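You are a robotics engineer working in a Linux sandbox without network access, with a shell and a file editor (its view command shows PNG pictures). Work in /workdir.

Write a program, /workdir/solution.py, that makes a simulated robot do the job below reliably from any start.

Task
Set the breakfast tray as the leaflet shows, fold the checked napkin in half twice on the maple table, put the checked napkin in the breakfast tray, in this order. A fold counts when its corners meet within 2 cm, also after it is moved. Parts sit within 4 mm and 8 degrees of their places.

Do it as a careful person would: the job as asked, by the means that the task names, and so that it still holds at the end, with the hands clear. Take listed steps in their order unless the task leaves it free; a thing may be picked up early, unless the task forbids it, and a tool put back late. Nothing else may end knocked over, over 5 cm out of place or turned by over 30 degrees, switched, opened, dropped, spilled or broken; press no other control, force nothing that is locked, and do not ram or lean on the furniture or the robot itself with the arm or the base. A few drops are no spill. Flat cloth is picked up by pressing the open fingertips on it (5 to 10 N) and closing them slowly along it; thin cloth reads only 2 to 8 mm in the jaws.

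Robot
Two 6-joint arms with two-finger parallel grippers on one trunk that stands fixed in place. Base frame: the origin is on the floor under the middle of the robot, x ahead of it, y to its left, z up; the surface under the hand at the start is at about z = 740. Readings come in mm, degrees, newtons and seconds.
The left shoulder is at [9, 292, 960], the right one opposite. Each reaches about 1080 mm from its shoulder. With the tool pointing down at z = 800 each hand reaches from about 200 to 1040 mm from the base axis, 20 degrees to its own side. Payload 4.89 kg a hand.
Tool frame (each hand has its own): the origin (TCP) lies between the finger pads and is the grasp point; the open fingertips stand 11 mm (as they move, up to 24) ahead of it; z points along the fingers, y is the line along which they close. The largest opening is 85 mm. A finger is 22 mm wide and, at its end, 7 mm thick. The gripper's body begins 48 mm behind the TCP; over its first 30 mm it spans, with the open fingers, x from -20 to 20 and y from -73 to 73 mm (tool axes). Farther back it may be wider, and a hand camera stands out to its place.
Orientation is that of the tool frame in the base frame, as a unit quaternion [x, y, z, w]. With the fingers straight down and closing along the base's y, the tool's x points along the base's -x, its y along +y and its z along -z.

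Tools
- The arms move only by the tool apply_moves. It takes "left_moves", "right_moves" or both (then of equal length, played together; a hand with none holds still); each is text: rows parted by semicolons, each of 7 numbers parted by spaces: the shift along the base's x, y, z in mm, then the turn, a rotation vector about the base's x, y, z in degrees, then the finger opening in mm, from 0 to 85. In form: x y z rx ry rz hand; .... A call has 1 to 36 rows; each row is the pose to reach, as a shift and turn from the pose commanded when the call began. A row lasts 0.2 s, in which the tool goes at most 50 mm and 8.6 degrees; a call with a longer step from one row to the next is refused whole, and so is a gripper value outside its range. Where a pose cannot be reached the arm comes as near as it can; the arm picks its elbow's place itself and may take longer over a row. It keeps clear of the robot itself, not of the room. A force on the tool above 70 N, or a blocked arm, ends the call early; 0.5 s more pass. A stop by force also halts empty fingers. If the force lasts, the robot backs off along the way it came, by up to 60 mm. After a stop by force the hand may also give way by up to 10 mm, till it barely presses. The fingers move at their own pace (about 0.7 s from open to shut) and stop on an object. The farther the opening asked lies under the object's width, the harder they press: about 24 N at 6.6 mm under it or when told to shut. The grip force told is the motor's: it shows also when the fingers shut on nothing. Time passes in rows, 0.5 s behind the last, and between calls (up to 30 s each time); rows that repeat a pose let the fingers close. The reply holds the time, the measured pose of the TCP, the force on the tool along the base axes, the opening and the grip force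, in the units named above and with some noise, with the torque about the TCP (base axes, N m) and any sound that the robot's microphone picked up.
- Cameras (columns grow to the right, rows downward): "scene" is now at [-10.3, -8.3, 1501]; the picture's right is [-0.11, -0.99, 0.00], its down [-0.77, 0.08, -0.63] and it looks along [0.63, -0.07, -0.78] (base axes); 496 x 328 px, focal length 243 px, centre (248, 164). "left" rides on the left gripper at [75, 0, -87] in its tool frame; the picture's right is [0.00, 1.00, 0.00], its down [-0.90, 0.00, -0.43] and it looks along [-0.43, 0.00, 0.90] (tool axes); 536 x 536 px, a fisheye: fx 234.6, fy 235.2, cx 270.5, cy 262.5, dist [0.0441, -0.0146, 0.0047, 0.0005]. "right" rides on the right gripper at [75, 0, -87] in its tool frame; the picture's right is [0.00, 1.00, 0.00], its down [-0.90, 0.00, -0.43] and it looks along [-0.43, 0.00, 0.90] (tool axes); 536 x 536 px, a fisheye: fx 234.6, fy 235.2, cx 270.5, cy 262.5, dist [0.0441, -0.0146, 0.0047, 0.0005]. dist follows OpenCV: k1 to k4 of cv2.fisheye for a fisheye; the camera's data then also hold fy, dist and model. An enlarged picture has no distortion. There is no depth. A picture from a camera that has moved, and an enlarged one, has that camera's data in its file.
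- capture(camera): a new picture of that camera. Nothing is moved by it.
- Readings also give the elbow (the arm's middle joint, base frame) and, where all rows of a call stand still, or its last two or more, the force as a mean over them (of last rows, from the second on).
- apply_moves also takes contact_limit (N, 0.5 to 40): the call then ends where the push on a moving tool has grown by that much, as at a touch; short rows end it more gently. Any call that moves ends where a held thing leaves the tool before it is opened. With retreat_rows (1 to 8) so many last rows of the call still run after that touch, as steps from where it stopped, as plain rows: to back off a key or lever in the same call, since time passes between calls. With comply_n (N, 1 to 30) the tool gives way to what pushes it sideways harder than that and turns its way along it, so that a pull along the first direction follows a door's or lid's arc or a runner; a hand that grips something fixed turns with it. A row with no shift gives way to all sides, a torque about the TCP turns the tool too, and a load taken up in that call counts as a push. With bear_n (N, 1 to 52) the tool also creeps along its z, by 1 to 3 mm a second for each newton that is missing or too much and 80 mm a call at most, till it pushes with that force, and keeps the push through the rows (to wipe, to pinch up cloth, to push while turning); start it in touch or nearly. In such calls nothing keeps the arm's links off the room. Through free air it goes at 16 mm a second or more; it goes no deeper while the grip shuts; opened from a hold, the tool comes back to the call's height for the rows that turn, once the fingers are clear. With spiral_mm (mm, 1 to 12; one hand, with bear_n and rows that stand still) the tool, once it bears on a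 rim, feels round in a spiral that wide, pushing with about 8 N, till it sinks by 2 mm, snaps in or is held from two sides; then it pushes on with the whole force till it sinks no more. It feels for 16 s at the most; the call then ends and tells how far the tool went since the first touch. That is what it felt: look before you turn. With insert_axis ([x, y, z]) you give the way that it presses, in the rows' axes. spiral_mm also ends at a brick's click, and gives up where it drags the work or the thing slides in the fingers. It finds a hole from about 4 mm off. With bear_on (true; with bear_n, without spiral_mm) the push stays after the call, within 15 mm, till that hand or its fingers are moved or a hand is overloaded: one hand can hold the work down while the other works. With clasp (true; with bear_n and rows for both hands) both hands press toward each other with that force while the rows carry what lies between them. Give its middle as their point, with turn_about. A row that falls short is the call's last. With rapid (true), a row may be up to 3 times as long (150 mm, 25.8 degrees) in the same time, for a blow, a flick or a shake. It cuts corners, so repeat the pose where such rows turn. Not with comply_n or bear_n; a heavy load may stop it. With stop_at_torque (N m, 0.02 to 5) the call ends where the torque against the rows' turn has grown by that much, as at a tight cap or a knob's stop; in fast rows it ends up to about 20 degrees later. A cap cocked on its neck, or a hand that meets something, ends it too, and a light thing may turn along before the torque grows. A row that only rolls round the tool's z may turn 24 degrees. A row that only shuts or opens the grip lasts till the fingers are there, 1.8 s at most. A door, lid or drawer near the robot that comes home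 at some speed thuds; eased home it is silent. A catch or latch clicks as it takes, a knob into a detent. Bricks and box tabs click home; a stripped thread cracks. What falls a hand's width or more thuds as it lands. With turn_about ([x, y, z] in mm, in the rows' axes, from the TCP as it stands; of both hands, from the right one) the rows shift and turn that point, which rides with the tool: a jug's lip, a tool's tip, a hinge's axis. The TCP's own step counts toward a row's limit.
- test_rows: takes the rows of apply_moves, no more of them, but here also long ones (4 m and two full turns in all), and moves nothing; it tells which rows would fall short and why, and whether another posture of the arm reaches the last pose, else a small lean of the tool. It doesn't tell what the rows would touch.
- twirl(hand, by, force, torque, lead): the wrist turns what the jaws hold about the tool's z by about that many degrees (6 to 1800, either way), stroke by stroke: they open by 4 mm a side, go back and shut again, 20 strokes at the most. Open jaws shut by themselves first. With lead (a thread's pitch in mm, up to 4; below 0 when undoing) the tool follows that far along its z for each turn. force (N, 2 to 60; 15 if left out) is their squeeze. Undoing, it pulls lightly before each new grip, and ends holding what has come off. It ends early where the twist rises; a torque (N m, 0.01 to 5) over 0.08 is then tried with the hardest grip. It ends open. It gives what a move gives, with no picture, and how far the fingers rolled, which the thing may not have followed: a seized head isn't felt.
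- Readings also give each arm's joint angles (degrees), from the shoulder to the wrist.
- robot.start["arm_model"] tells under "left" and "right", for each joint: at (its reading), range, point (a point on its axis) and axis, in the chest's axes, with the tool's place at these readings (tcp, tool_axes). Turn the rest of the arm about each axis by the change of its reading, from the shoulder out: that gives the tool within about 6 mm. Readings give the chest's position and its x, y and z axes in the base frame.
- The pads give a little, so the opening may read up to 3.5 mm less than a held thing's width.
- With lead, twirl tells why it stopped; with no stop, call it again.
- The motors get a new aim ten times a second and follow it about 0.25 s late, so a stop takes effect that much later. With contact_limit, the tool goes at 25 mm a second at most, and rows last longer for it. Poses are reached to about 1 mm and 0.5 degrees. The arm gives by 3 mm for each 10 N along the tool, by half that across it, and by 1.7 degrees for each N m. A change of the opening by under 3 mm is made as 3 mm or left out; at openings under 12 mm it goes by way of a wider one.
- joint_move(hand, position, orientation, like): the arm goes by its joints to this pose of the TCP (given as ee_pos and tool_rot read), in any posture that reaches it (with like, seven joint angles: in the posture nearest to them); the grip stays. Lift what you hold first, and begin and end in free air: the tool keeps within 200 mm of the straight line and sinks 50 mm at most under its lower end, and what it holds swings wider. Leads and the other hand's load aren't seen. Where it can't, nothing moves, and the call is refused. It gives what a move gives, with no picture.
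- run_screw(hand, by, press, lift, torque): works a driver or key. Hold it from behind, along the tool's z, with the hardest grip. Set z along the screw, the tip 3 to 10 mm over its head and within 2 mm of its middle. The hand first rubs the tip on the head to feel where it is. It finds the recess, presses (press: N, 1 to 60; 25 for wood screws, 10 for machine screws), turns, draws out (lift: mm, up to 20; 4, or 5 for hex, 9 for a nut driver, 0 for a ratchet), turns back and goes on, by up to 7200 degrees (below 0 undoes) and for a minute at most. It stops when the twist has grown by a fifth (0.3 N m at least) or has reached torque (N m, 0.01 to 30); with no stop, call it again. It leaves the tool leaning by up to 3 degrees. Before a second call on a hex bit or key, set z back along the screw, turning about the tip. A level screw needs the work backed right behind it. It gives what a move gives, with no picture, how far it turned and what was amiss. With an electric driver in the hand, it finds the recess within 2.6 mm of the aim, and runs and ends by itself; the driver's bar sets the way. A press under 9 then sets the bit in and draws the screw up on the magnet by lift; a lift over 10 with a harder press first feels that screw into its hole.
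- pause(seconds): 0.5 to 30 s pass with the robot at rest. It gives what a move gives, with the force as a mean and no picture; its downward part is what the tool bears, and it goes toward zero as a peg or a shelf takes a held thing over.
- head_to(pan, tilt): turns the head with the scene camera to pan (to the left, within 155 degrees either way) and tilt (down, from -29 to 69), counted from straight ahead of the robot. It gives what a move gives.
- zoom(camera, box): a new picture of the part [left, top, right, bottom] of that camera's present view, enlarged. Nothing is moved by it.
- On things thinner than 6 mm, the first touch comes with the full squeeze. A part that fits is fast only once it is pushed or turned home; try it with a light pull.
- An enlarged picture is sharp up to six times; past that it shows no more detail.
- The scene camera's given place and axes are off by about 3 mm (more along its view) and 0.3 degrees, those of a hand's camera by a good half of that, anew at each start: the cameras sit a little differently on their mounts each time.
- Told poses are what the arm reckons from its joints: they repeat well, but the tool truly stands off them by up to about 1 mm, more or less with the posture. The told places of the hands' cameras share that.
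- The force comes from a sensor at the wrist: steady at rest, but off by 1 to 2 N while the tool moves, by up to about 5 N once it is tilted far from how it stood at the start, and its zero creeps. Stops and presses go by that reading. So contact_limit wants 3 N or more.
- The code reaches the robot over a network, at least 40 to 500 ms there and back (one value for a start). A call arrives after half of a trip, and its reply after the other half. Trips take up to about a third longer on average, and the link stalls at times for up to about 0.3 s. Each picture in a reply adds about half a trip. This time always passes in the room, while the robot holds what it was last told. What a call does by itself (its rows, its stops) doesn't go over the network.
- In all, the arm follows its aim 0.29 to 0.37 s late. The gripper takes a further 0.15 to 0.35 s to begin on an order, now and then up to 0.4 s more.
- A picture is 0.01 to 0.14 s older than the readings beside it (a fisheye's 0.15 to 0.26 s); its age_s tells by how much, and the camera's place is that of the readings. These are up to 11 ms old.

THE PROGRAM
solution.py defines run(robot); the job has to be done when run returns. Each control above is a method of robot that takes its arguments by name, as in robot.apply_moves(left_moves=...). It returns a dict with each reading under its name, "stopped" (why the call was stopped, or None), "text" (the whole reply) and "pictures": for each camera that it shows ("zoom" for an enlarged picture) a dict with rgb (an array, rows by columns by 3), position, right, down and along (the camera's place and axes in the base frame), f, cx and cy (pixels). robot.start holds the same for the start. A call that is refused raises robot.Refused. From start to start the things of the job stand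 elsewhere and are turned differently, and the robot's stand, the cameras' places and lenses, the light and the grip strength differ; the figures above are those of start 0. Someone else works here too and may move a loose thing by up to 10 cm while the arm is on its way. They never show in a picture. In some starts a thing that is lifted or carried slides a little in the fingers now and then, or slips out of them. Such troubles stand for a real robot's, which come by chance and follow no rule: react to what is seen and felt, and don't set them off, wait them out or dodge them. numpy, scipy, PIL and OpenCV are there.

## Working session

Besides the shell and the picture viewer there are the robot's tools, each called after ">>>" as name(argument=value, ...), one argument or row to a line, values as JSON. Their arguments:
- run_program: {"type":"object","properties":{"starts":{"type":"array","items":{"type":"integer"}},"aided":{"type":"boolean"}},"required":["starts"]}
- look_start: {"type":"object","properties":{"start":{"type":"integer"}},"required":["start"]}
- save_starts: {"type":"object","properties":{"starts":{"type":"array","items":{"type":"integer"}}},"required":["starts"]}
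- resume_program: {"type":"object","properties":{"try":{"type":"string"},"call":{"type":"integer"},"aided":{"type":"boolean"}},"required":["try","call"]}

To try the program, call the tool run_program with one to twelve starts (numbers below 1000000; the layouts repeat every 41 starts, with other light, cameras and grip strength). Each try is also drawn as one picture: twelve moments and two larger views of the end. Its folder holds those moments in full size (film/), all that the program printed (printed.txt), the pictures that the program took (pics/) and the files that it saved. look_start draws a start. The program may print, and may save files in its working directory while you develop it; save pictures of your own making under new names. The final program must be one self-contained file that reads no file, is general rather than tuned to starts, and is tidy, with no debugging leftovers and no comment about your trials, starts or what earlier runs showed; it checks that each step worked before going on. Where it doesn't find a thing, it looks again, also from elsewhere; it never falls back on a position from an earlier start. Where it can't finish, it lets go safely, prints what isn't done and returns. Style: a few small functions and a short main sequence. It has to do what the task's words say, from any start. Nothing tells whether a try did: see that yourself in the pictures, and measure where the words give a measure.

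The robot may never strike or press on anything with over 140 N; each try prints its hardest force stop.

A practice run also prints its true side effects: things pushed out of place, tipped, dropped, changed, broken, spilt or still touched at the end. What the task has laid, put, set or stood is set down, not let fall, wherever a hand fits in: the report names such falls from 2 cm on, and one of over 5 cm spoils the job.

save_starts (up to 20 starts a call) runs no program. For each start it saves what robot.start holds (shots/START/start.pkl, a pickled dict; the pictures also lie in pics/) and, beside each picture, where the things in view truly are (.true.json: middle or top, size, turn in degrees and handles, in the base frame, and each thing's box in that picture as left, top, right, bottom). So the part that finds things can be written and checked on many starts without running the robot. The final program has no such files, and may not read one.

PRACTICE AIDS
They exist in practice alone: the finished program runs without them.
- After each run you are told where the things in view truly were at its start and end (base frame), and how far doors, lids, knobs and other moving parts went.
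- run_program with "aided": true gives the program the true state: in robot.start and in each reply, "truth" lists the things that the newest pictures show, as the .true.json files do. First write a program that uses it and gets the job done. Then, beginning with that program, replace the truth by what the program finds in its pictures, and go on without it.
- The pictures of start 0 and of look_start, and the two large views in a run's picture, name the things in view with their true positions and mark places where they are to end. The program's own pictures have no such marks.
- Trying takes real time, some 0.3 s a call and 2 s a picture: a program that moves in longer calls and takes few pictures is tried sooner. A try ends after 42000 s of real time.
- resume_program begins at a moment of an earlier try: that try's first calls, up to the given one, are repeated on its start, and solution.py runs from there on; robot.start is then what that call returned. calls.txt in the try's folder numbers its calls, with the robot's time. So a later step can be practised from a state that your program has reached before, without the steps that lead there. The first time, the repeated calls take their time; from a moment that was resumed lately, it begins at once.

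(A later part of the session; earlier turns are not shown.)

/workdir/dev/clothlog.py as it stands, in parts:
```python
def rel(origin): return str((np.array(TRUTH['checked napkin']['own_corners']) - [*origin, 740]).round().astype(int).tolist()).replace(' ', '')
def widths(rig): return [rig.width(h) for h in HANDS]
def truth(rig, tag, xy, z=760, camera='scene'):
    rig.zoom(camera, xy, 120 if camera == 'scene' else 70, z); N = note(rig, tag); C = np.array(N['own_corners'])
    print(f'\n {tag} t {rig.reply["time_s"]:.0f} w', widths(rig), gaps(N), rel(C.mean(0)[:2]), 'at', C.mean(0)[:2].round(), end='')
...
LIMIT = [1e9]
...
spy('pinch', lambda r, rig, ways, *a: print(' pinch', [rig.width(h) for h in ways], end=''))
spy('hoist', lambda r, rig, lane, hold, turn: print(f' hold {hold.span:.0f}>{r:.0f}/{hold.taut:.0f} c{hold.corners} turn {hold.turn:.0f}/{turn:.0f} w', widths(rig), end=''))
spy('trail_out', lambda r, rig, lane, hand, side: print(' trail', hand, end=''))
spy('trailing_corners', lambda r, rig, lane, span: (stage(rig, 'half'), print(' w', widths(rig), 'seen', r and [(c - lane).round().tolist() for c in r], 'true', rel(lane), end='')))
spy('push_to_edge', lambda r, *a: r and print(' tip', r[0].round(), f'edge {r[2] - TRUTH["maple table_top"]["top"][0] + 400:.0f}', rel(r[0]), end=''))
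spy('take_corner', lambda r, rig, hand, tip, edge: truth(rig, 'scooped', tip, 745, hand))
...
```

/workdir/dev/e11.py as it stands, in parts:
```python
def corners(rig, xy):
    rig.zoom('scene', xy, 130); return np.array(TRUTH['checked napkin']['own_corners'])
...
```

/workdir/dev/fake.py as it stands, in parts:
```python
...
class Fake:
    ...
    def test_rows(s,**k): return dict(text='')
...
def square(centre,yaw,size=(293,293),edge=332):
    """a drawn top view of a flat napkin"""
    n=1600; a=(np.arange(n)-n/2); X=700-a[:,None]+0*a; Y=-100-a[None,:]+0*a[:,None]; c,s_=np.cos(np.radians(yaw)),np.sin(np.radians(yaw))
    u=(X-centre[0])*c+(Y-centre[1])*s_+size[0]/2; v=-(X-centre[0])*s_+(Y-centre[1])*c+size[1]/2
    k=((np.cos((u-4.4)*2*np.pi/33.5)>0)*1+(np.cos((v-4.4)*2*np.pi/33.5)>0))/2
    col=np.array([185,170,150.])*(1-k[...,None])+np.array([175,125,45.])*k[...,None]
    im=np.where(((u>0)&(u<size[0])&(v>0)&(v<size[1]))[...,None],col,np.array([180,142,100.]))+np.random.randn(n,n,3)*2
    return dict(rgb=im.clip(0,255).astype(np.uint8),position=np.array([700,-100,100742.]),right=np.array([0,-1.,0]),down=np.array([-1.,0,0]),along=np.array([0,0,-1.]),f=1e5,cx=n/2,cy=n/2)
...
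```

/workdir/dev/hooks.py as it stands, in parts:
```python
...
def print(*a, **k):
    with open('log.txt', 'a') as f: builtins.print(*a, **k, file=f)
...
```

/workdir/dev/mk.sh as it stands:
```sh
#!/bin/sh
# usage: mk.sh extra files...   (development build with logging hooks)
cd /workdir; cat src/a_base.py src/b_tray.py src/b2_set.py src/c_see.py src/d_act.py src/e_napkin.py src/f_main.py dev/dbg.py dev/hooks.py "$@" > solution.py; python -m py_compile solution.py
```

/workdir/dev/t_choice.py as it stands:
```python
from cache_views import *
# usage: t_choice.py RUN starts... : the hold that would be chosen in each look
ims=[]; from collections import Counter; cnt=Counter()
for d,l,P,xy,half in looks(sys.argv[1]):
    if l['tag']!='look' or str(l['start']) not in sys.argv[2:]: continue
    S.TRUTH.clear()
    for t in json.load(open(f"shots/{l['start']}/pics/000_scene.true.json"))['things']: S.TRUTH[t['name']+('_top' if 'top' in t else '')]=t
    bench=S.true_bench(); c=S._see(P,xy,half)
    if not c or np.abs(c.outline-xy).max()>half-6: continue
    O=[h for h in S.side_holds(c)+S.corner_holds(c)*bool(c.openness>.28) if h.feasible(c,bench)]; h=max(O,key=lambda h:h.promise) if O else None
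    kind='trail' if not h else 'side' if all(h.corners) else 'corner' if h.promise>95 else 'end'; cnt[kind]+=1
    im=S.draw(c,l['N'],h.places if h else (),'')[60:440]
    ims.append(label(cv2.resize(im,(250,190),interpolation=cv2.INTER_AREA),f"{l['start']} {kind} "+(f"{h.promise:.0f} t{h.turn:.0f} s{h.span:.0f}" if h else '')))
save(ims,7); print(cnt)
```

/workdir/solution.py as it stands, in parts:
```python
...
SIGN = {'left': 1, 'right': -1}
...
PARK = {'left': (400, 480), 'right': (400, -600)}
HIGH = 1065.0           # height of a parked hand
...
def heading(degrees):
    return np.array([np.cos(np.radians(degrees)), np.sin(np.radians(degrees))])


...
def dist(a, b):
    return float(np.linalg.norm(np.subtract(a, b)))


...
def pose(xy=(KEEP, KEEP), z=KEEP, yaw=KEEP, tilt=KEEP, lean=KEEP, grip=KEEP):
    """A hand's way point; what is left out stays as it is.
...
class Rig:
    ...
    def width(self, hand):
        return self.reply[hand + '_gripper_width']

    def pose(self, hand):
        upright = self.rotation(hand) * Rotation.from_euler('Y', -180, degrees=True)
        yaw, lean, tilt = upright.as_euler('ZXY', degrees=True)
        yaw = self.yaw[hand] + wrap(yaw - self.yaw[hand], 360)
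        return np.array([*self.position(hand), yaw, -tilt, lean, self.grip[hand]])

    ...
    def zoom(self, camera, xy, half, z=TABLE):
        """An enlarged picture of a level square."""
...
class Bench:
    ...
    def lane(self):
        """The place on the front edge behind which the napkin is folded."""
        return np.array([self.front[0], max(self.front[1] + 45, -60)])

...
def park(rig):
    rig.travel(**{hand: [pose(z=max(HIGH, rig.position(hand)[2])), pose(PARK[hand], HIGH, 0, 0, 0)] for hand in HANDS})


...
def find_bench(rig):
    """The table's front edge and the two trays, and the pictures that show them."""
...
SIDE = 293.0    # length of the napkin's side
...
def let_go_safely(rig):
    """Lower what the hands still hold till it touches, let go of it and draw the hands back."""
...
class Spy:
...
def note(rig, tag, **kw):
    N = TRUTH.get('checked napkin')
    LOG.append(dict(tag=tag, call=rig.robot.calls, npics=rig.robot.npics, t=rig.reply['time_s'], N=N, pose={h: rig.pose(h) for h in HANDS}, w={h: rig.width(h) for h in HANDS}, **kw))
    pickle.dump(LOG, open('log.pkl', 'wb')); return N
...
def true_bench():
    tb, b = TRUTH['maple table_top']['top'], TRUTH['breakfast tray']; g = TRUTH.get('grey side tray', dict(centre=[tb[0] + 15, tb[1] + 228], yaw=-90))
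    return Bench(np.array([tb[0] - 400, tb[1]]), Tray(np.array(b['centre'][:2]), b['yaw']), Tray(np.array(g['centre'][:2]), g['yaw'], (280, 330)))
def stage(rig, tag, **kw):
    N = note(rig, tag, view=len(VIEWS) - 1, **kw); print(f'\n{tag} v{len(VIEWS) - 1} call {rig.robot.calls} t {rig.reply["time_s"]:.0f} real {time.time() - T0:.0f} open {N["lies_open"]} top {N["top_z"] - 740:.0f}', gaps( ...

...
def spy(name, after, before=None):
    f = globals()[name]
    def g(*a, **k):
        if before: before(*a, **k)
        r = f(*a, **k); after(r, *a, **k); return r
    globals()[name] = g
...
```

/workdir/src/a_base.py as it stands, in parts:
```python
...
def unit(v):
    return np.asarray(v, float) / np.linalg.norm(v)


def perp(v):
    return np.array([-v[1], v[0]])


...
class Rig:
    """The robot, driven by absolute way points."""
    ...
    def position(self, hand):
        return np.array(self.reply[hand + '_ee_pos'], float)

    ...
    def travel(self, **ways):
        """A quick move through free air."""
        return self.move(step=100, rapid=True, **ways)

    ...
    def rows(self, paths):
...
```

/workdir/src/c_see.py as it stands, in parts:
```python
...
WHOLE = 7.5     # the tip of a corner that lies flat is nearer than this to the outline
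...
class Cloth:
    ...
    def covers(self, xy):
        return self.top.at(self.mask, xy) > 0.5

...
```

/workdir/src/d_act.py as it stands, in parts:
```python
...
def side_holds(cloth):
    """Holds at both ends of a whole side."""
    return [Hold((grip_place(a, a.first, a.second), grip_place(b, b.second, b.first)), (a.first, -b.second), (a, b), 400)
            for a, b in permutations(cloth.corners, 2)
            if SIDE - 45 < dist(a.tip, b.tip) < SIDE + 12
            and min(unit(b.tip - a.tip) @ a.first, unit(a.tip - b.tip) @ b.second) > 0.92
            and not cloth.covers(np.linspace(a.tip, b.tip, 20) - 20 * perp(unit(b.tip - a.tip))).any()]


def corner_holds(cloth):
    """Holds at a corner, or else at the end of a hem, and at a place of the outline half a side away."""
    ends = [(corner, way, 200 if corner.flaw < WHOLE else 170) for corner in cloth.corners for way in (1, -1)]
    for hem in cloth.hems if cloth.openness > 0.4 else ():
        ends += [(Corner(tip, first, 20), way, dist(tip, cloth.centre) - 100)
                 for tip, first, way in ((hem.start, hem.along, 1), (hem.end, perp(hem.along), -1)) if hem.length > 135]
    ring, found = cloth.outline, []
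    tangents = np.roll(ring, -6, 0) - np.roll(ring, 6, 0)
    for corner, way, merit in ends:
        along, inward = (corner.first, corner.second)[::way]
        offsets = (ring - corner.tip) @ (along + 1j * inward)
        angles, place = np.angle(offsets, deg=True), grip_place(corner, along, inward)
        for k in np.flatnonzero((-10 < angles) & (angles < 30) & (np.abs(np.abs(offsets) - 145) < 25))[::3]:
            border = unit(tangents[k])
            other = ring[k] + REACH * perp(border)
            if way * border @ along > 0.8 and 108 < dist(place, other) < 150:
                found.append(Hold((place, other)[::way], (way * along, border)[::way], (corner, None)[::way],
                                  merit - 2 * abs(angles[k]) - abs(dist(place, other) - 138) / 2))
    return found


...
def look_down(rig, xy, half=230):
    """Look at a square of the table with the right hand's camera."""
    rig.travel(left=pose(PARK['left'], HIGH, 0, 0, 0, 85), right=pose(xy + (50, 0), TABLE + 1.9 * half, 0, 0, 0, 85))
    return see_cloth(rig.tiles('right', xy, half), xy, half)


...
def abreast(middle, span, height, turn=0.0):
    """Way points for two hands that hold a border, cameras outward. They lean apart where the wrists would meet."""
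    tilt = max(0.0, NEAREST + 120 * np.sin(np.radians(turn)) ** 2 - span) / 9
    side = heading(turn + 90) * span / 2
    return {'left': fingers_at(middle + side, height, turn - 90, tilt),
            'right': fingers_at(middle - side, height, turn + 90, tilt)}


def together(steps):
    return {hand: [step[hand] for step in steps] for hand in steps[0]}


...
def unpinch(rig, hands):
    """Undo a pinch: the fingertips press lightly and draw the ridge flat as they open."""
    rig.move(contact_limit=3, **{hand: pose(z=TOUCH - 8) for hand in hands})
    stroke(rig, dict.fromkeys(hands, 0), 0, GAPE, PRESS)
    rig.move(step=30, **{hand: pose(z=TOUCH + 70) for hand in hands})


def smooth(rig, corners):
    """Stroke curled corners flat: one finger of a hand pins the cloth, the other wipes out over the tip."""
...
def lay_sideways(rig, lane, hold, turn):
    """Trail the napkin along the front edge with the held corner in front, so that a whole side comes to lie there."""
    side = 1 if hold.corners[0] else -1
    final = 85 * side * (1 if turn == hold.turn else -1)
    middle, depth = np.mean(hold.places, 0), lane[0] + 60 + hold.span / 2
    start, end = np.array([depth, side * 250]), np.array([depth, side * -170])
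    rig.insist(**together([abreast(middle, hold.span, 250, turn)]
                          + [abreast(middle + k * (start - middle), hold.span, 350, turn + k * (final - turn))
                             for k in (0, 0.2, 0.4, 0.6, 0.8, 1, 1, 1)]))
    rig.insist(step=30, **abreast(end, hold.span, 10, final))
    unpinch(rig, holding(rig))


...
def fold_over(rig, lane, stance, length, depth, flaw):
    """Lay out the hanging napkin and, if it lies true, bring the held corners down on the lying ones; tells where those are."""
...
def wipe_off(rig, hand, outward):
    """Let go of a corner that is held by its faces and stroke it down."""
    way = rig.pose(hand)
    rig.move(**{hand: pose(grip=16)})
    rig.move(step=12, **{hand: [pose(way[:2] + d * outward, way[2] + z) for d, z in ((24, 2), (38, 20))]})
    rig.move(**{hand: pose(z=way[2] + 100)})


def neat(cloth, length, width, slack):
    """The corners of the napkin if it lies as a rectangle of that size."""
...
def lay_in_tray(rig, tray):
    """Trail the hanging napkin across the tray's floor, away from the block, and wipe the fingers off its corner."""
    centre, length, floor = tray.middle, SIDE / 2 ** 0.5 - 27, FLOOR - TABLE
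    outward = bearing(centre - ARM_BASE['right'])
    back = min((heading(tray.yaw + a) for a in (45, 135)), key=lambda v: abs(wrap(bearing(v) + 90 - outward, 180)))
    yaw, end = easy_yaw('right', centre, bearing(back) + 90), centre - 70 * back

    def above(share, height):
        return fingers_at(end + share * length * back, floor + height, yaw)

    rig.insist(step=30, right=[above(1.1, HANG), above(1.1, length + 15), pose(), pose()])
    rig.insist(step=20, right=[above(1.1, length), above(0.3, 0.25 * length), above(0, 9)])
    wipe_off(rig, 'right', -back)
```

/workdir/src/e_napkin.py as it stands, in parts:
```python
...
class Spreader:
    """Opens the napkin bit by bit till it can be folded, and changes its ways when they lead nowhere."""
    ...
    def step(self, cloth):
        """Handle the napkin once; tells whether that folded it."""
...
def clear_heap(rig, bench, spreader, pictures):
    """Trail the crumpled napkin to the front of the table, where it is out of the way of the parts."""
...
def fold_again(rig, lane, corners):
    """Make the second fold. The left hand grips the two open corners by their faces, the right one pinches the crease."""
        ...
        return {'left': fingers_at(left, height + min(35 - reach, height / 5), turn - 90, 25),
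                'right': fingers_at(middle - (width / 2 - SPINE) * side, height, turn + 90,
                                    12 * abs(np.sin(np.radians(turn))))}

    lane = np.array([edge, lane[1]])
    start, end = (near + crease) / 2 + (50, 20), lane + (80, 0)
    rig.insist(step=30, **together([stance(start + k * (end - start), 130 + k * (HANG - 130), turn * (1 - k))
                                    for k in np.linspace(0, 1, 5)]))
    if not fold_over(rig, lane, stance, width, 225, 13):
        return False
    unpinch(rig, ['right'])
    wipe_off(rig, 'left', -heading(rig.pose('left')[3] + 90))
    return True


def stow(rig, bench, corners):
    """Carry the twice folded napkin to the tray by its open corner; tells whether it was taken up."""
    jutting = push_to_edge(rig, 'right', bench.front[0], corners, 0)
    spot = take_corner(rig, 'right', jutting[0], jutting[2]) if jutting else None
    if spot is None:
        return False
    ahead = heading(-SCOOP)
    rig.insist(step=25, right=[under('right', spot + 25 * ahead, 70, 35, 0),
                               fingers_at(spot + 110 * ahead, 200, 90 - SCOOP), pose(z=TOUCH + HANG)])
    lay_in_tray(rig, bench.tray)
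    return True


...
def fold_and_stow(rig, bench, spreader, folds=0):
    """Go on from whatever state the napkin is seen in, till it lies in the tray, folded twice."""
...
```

View /workdir/view/a.png

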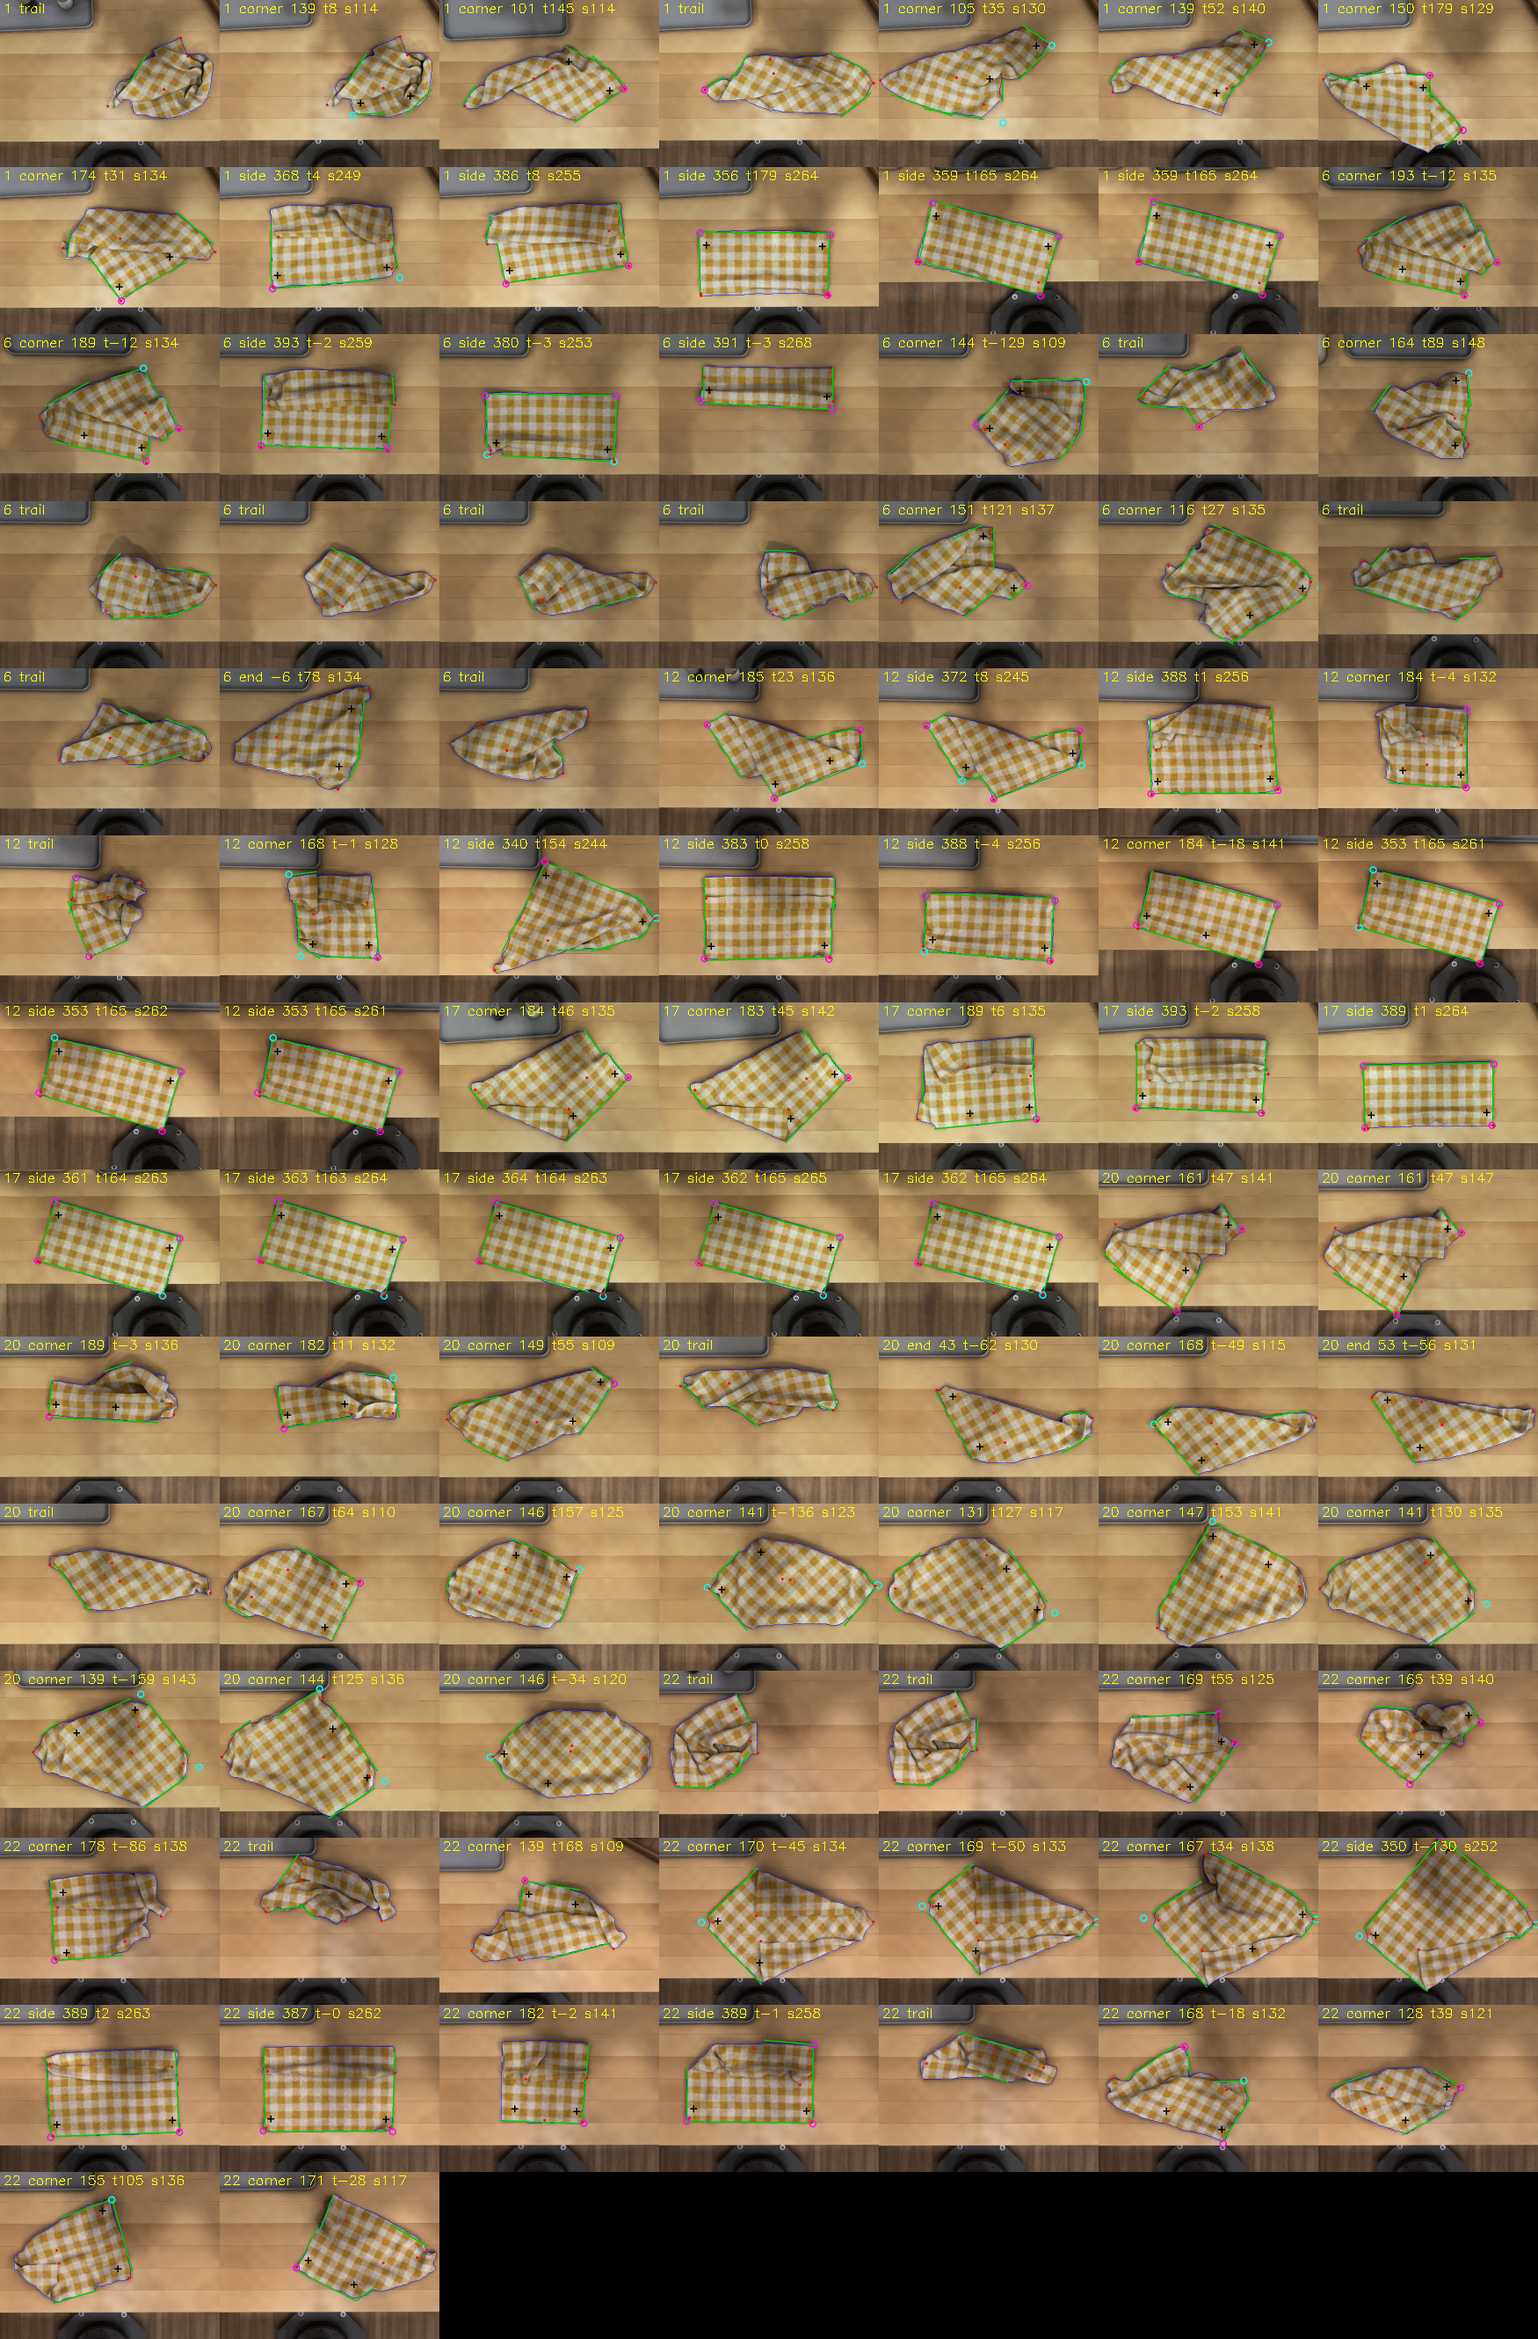

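```bash
cd /workdir; python - <<'E'
p='src/d_act.py'; s=open(p).read()
s=s.replace('''            and min(unit(b.tip - a.tip) @ a.first, unit(a.tip - b.tip) @ b.second) > 0.92]
''','''            and min(unit(b.tip - a.tip) @ a.first, unit(a.tip - b.tip) @ b.second) > 0.92
            and not cloth.covers(np.linspace(a.tip, b.tip, 20) - 20 * perp(unit(b.tip - a.tip))).any()]
''')
s=s.replace("ends = [(corner, way, 200) for corner","ends = [(corner, way, 200 if corner.flaw < WHOLE else 170) for corner")
open(p,'w').write(s)
E
cat > dev/e18.py <<'E'
def run(robot):
    rig = Rig(robot); edge = 322 if rig.position('left')[0] else 372
    rig.travel(**abreast(np.array([480., -50]), 263, 300))
    for edge in (322, 372):
      for span in (110, 135, 150):
        for side in (1, -1):
            for flip in (1, -1):
                final = 85 * side * flip; depth = edge + 60 + span / 2; start, end = np.array([depth, side * 250.]), np.array([depth, side * -170.]); middle = np.array([480., -50])
                steps = [abreast(middle, span, 300)] + [abreast(middle + k * (start - middle), span, 350, k * final) for k in (0.2, 0.4, 0.6, 0.8, 1)] + [abreast(start + k * (end - start), span, 350 - 340 * k, final) for k in (.2, .4, .6, .8, 1)]
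                t = robot.test_rows(**rig.rows(together(steps)))['text']
                print(edge, span, side, final, t[:330].replace('\n', ' ') if 'fall short' in t else 'ok')
E
sh dev/mk.sh dev/e18.py
```

```text
(no output)
```

>>> run_program(
  starts=[0],
  aided=true,
)

```text
start 0: the program ran to its end; ended at 4 s after 25 calls; force stops 0; side effects: none; picture: runs/024_start0/film.png
truly, at the start (base frame, mm): breakfast tray middle [704.0, -436.0, 751.0], turned -14.0 degrees; egg cup middle [717.0, 141.0, 766.0], turned -87.0 degrees; boiled egg middle [826.0, 148.0, 772.0], turned -87.0 degrees; egg cup middle [720.0, 61.0, 766.0], turned -87.0 degrees; boiled egg middle [830.0, 68.0, 772.0], turned -87.0 degrees; small salt shaker middle [635.0, 58.0, 772.0], turned -87.0 degrees; small pepper shaker middle [632.0, 137.0, 772.0], turned -87.0 degrees; checked napkin middle [800.0, -199.0, 763.0], its own corners [[850.0, -143.0, 749.0], [838.0, -255.0, 741.0], [856.0, -261.0, 741.0], [728.0, -199.0, 741.0]], 20% lying open; maple table top [722.0, -90.0, 740.0], turned -90.0 degrees; breakfast tray top [694.0, -474.0, 745.0], turned -14.0 degrees; grey side tray middle [737.0, 142.0, 749.0], turned -87.0 degrees
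truly, at the end (base frame, mm): breakfast tray middle [704.0, -436.0, 751.0], turned -14.0 degrees; egg cup middle [717.0, 141.0, 766.0], turned -87.0 degrees; boiled egg middle [826.0, 148.0, 772.0], turned -87.0 degrees; egg cup middle [720.0, 61.0, 766.0], turned -87.0 degrees; boiled egg middle [830.0, 68.0, 772.0], turned -87.0 degrees; small salt shaker middle [635.0, 58.0, 772.0], turned -87.0 degrees; small pepper shaker middle [632.0, 137.0, 772.0], turned -87.0 degrees; checked napkin middle [800.0, -199.0, 763.0], its own corners [[850.0, -143.0, 749.0], [838.0, -255.0, 741.0], [856.0, -261.0, 741.0], [728.0, -199.0, 741.0]], 20% lying open; maple table top [722.0, -90.0, 740.0], turned -90.0 degrees; breakfast tray top [694.0, -474.0, 745.0], turned -14.0 degrees; grey side tray middle [737.0, 142.0, 749.0], turned -87.0 degrees
```

```bash
cd /workdir; cat runs/024_start0/log.txt
```

```text
322 110 1 85 ok
322 110 1 -85 ok
322 110 -1 -85 left hand would fall short: row 6 (row 6: joint 3 at its end (1 is at the shoulder); short by 3.0 mm and 1.0 degrees; another posture of the arm reaches the last pose)
322 110 -1 85 ok
322 135 1 85 right hand would fall short: row 6 (row 6: joint 3 at its end (1 is at the shoulder); short by 11.0 mm and 2.0 degrees; another posture of the arm reaches the last pose)
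322 135 1 -85 ok
322 135 -1 -85 left hand would fall short: row 6 (row 6: joint 3 at its end (1 is at the shoulder); short by 10.0 mm and 3.0 degrees; another posture of the arm reaches the last pose)
322 135 -1 85 ok
322 150 1 85 right hand would fall short: row 6 (row 6: joint 3 at its end (1 is at the shoulder); short by 15.0 mm and 3.0 degrees; another posture of the arm reaches the last pose)
322 150 1 -85 ok
322 150 -1 -85 left hand would fall short: row 6 (row 6: joint 3 at its end (1 is at the shoulder); short by 14.0 mm and 4.0 degrees; another posture of the arm reaches the last pose)
322 150 -1 85 ok
372 110 1 85 right hand would fall short: row 6 (row 6: joint 3 at its end (1 is at the shoulder); short by 32.0 mm and 7.0 degrees; another posture of the arm reaches the last pose)
372 110 1 -85 ok
372 110 -1 -85 left hand would fall short: row 6 (row 6: joint 3 at its end (1 is at the shoulder); short by 30.0 mm and 9.0 degrees; another posture of the arm reaches the last pose)
372 110 -1 85 ok
372 135 1 85 right hand would fall short: row 6, 7 (row 6: joint 3 at its end (1 is at the shoulder); short by 41.0 mm and 9.0 degrees; another posture of the arm reaches the last pose)
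372 135 1 -85 ok
372 135 -1 -85 left hand would fall short: row 6, 7 (row 6: joint 3 at its end (1 is at the shoulder); short by 38.0 mm and 11.0 degrees; another posture of the arm reaches the last pose)
372 135 -1 85 ok
372 150 1 85 right hand would fall short: row 6, 7 (row 6: joint 3 at its end (1 is at the shoulder); short by 45.0 mm and 10.0 degrees; another posture of the arm reaches the last pose)
372 150 1 -85 ok
372 150 -1 -85 left hand would fall short: row 6, 7 (row 6: joint 3 at its end (1 is at the shoulder); short by 43.0 mm and 12.0 degrees; another posture of the arm reaches the last pose)
372 150 -1 85 ok
```

```bash
cd /workdir; python - <<'E'
p='src/d_act.py'; s=open(p).read()
s=s.replace('''    start, end = np.array([depth, side * 250]), np.array([depth, side * -170])
''','''    start, end = (np.array([depth, side * y - 40 * np.sign(final)]) for y in (190, -190))
''')
s=s.replace('''hold.span, 350, turn + k * (final - turn))''','''hold.span, 335, turn + k * (0.8 * final - turn))''')
s=s.replace('''    """Trail the hanging napkin across the tray's floor, away from the block, and wipe the fingers off its corner."""
''','''    """Trail the hanging napkin across the tray's floor, away from the block; tells where its held corner was left."""
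''')
s=s.replace('''    wipe_off(rig, 'right', -back)
''','''    wipe_off(rig, 'right', -back)
    return end
''')
open(p,'w').write(s)
p='src/e_napkin.py'; s=open(p).read()
s=s.replace("""    if not fold_over(rig, lane, stance, width, 225, 13):
        return False
    unpinch(rig, ['right'])
    wipe_off(rig, 'left', -heading(rig.pose('left')[3] + 90))
    return True
""","""    corners = fold_over(rig, lane, stance, width, 225, 13)
    if corners:
        unpinch(rig, ['right'])
        wipe_off(rig, 'left', -heading(rig.pose('left')[3] + 90))
        rig.travel(right=[pose(z=HIGH), pose(PARK['right'], HIGH, 0, 0, 0)])
        smooth(rig, {'left': corners['left']})
    return bool(corners)
""")
s=s.replace("""    lay_in_tray(rig, bench.tray)
    return True
""","""    end = lay_in_tray(rig, bench.tray)
    if corners := neat(look_down(rig, bench.tray.middle, 150), SIDE / 2 + 2, SIDE / 2, 20):
        smooth(rig, {'right': min(corners, key=lambda corner: dist(corner.tip, end))})
    return True
""")
open(p,'w').write(s)
p='dev/clothlog.py'; s=open(p).read()
a=s.index("spy('hoist'"); b=s.index("spy('push_to_edge'")
s=s[:a]+'''def _hold(hold, turn): return f' hold {hold.span:.0f} p{hold.promise:.0f} flaws {[c and round(c.flaw) for c in hold.corners]} turn {hold.turn:.0f}/{turn:.0f}'
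spy('hoist', lambda r, rig, lane, hold, turn: print(_hold(hold, turn), f'>{r:.0f} w', widths(rig), end=''))
spy('lay_sideways', lambda r, rig, lane, hold, turn: print(_hold(hold, turn), 'LAY', end=''))
spy('trail_out', lambda r, rig, lane, hand, side: print(' trail', hand, end=''))
spy('unpinch', lambda *a: None, lambda rig, hands: print(' un', [rig.width(h) for h in hands], end=''))
spy('trailing_corners', lambda r, rig, lane, span, flaw: (stage(rig, 'half'), print(' w', widths(rig), 'seen', r and [(c - lane).round().tolist() for c in r], 'true', rel(lane), end='')))
def close_ups(rig, tag, corners):
    for hand, c in corners.items(): truth(rig, tag + '-' + hand[0], c.tip + 20 * c.inward, 750, hand) if hand == list(corners)[0] else (rig.zoom(hand, c.tip + 20 * c.inward, 70, 750), note(rig, tag + '-' + hand[0]))
def _origin(corners): return list(corners.values())[0].tip
spy('fold_over', lambda r, rig, *a: r and (close_ups(rig, 'held', r), print(' from', _origin(r).round(), end='')))
_stroke = stroke; SMOOTH = []
def stroke(rig, drifts, start, end, force):
    if SMOOTH: close_ups(rig, 'pre', SMOOTH[0])
    _stroke(rig, drifts, start, end, force)
spy('smooth', lambda r, rig, corners: close_ups(rig, 'post', SMOOTH.pop()), lambda rig, corners: SMOOTH.append(corners))
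'''+s[b:]
open(p,'w').write(s)
E
cat > dev/e19.py <<'E'
def run(robot):
    rig = Rig(Spy(robot)); LIMIT[0] = 430
    try:
        bench, pictures = find_bench(rig); spreader = Spreader(rig, bench)
        clear_heap(rig, bench, spreader, pictures)
        fold_and_stow(rig, bench, spreader); park(rig); print('\nDONE', end='')
    except Exception as e:
        import traceback; print('\nEND', traceback.format_exc()[-900:] if not isinstance(e, (Trouble, Enough)) else repr(e)); let_go_safely(rig)
    print(' t', rig.reply['time_s'], 'real', round(time.time() - T0))
E
cat > dev/dry.py <<'E'
"""dry run of the single napkin steps on a kinematic stand-in, with drawn views"""
import sys,os,tempfile,importlib.util,numpy as np
sys.path.insert(0,'/workdir/dev'); from fake import *
spec=importlib.util.spec_from_file_location('sol','/workdir/solution.py'); m=importlib.util.module_from_spec(spec); spec.loader.exec_module(m)
os.chdir(tempfile.mkdtemp()); f=Fake(int(sys.argv[1])); rig=m.Rig(m.Spy(f)); bench=m.true_bench(); e=bench.front[0]; y=bench.lane[1]
m.TRUTH['checked napkin']['own_corners']=[[e+45,y-70,741]]*4; m.Spy.keep=lambda s,r: None; m.see_edge=lambda c,g: g
cur=[None]; f.scene=lambda s,c: cur[0]; sp=m.Spreader(rig,bench)
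def see(p,xy,half=250): cur[0]=p; return m.look_down(rig,np.array(xy,float),half)
print('side'); print(sp.step(see(square((e+190,y),0),(e+130,y))),sp.history)
for yaw in (20,50,-30):
    print('corner'); sp.history=['swing']*4; print(sp.step(see(square((e+170,y),yaw,(200,234)),(e+130,y))),sp.history)
print('trail'); sp.history=['miss']*2; print(sp.step(see(square((e+170,y),yaw,(200,234)),(e+130,y))),sp.history)
lane2=np.array([e,-m.ASIDE-m.SIDE/4]); c=see(square((e+120,265),0,(146,293)),(e+130,265)); C=m.neat(c,293,146,11)
m.push_to_edge=lambda rig,hand,edge,corners,skew: (np.array([e-24,m.SIGN[hand]*118.]),np.array([e-24,m.SIGN[hand]*118.])+146*m.heading(skew),e)
cur[0]=square((e+190,lane2[1]),0,(293,146)); print('fold2',m.fold_again(rig,lane2,C))
cur[0]=square(bench.tray.middle,20,(146,146)); print('stow',m.stow(rig,bench,C))
print(open('log.txt').read()[:2500])
E
sh dev/mk.sh dev/clothlog.py dev/e19.py; python dev/dry.py 0 2>&1 | cut -c1-260
```

```text
side
True ['swing']
corner
False ['swing', 'swing', 'swing', 'swing', 'lay']
corner
False ['swing', 'swing', 'swing', 'swing', 'lay']
corner
False ['swing', 'swing', 'swing', 'swing', 'lay']
trail
False ['miss', 'miss', 'trail']
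UNREACHABLE right [ 502.  265. 1215.] False [ 48.  62. -14.  48.  90.  48.]
UNREACHABLE right [ 502.  265. 1215.] False [ 48.  62. -14.  48.  90.  48.]
fold2 True
stow True

look v0 call 5 t 2 real 1 open 0.2 top 66 [0, 0, 0, 0, 0, 0] a 0.99 box [291, 291] stray 1 [[0,0,1],[0,0,1],[0,0,1],[0,0,1]] pinch [np.float64(4.0), np.float64(4.0)] hold 263 p394 flaws [3, 3] turn 0/0 >263 w [np.float64(4.0), np.float64(4.0)]
half v2 call 16 t 18 real 1 open 0.2 top 66 [0, 0, 0, 0, 0, 0] w [np.float64(4.0), np.float64(4.0)] seen [[44.0, 146.0], [44.0, -146.0]] true [[45,-70,1],[45,-70,1],[45,-70,1],[45,-70,1]]
 held-l t 21 w [np.float64(4.0), np.float64(4.0)] [0, 0, 0, 0, 0, 0] [[0,0,1],[0,0,1],[0,0,1],[0,0,1]] at [ 367. -115.] from [366. 100.] un [np.float64(4.0), np.float64(4.0)]
 pre-l t 31 w [np.float64(4.0), np.float64(4.0)] [0, 0, 0, 0, 0, 0] [[0,0,1],[0,0,1],[0,0,1],[0,0,1]] at [ 367. -115.]
 post-l t 35 w [np.float64(60.0), np.float64(60.0)] [0, 0, 0, 0, 0, 0] [[0,0,1],[0,0,1],[0,0,1],[0,0,1]] at [ 367. -115.]
look v3 call 36 t 38 real 2 open 0.2 top 66 [0, 0, 0, 0, 0, 0] a 0.54 box [233, 199] stray 2 [[0,0,1],[0,0,1],[0,0,1],[0,0,1]] pinch [np.float64(4.0), np.float64(4.0)] un [np.float64(4.0), np.float64(4.0)] hold 125 p186 flaws [None, 3] turn 20/20 LAY
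look v4 call 52 t 65 real 3 open 0.2 top 66 [0, 0, 0, 0, 0, 0] a 0.54 box [199, 233] stray 2 [[0,0,1],[0,0,1],[0,0,1],[0,0,1]] pinch [np.float64(4.0), np.float64(4.0)] un [np.float64(4.0), np.float64(4.0)] hold 145 p182 flaws [None, 3] turn 50/50 LAY
look v5 call 68 t 93 real 4 open 0.2 top 66 [0, 0, 0, 0, 0, 0] a 0.54 box [233, 199] stray 1 [[0,0,1],[0,0,1],[0,0,1],[0,0,1]] pinch [np.float64(4.0), np.float64(4.0)] un [np.float64(4.0), np.float64(4.0)] hold 127 p184 flaws [None, 3] turn -30/-30 LAY
look v6 call 84 t 119 real 4 open 0.2 top 66 [0, 0, 0, 0, 0, 0] a 0.54 box [233, 199] stray 1 [[0,0,1],[0,0,1],[0,0,1],[0,0,1]] pinch [np.float64(4.0)] pinch [np.float64(4.0)] pinch [np.float64(4.0)] un [np.float64(4.0)] trail right
look v7 call 110 t 160 real 5 open 0.2 top 66 [0, 0, 0, 0, 0, 0] a 0.49 box [291, 143] stray 1 [[0,0,1],[0,0,1],[0,0,1],[0,0,1]]
 scooped t 170 w [np.float64(4.0), np.float64(89.0)] [0, 0, 0, 0, 0, 0] [[0,0,1],[0,0,1],[0,0,1],[0,0,1]] at [ 367. -115.] pinch [np.float64(4.0)]
half v9 call 126 t 188 real 6 open 0.2 top 66 [0, 0, 0, 0, 0, 0] w [np.float64(4.0), np.float64(4.0)] seen [[44.0, 71.0], [44.0, -73.0]] true [[45,76,1],[45,76,1],[45,76,1],[45,76,1]]
 held-l t 192 w [np.float64(4.0), np.float64(4.0)] [0, 0, 0, 0, 0, 0] [[0,0,1],[0,0,1],[0,0,1],[0,0,1]] at [ 367. -115.] from [ 366. -120.] un [np.float64(4.0)]
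 pre-l t 207 w [np.float64(4.0), np.float6
```

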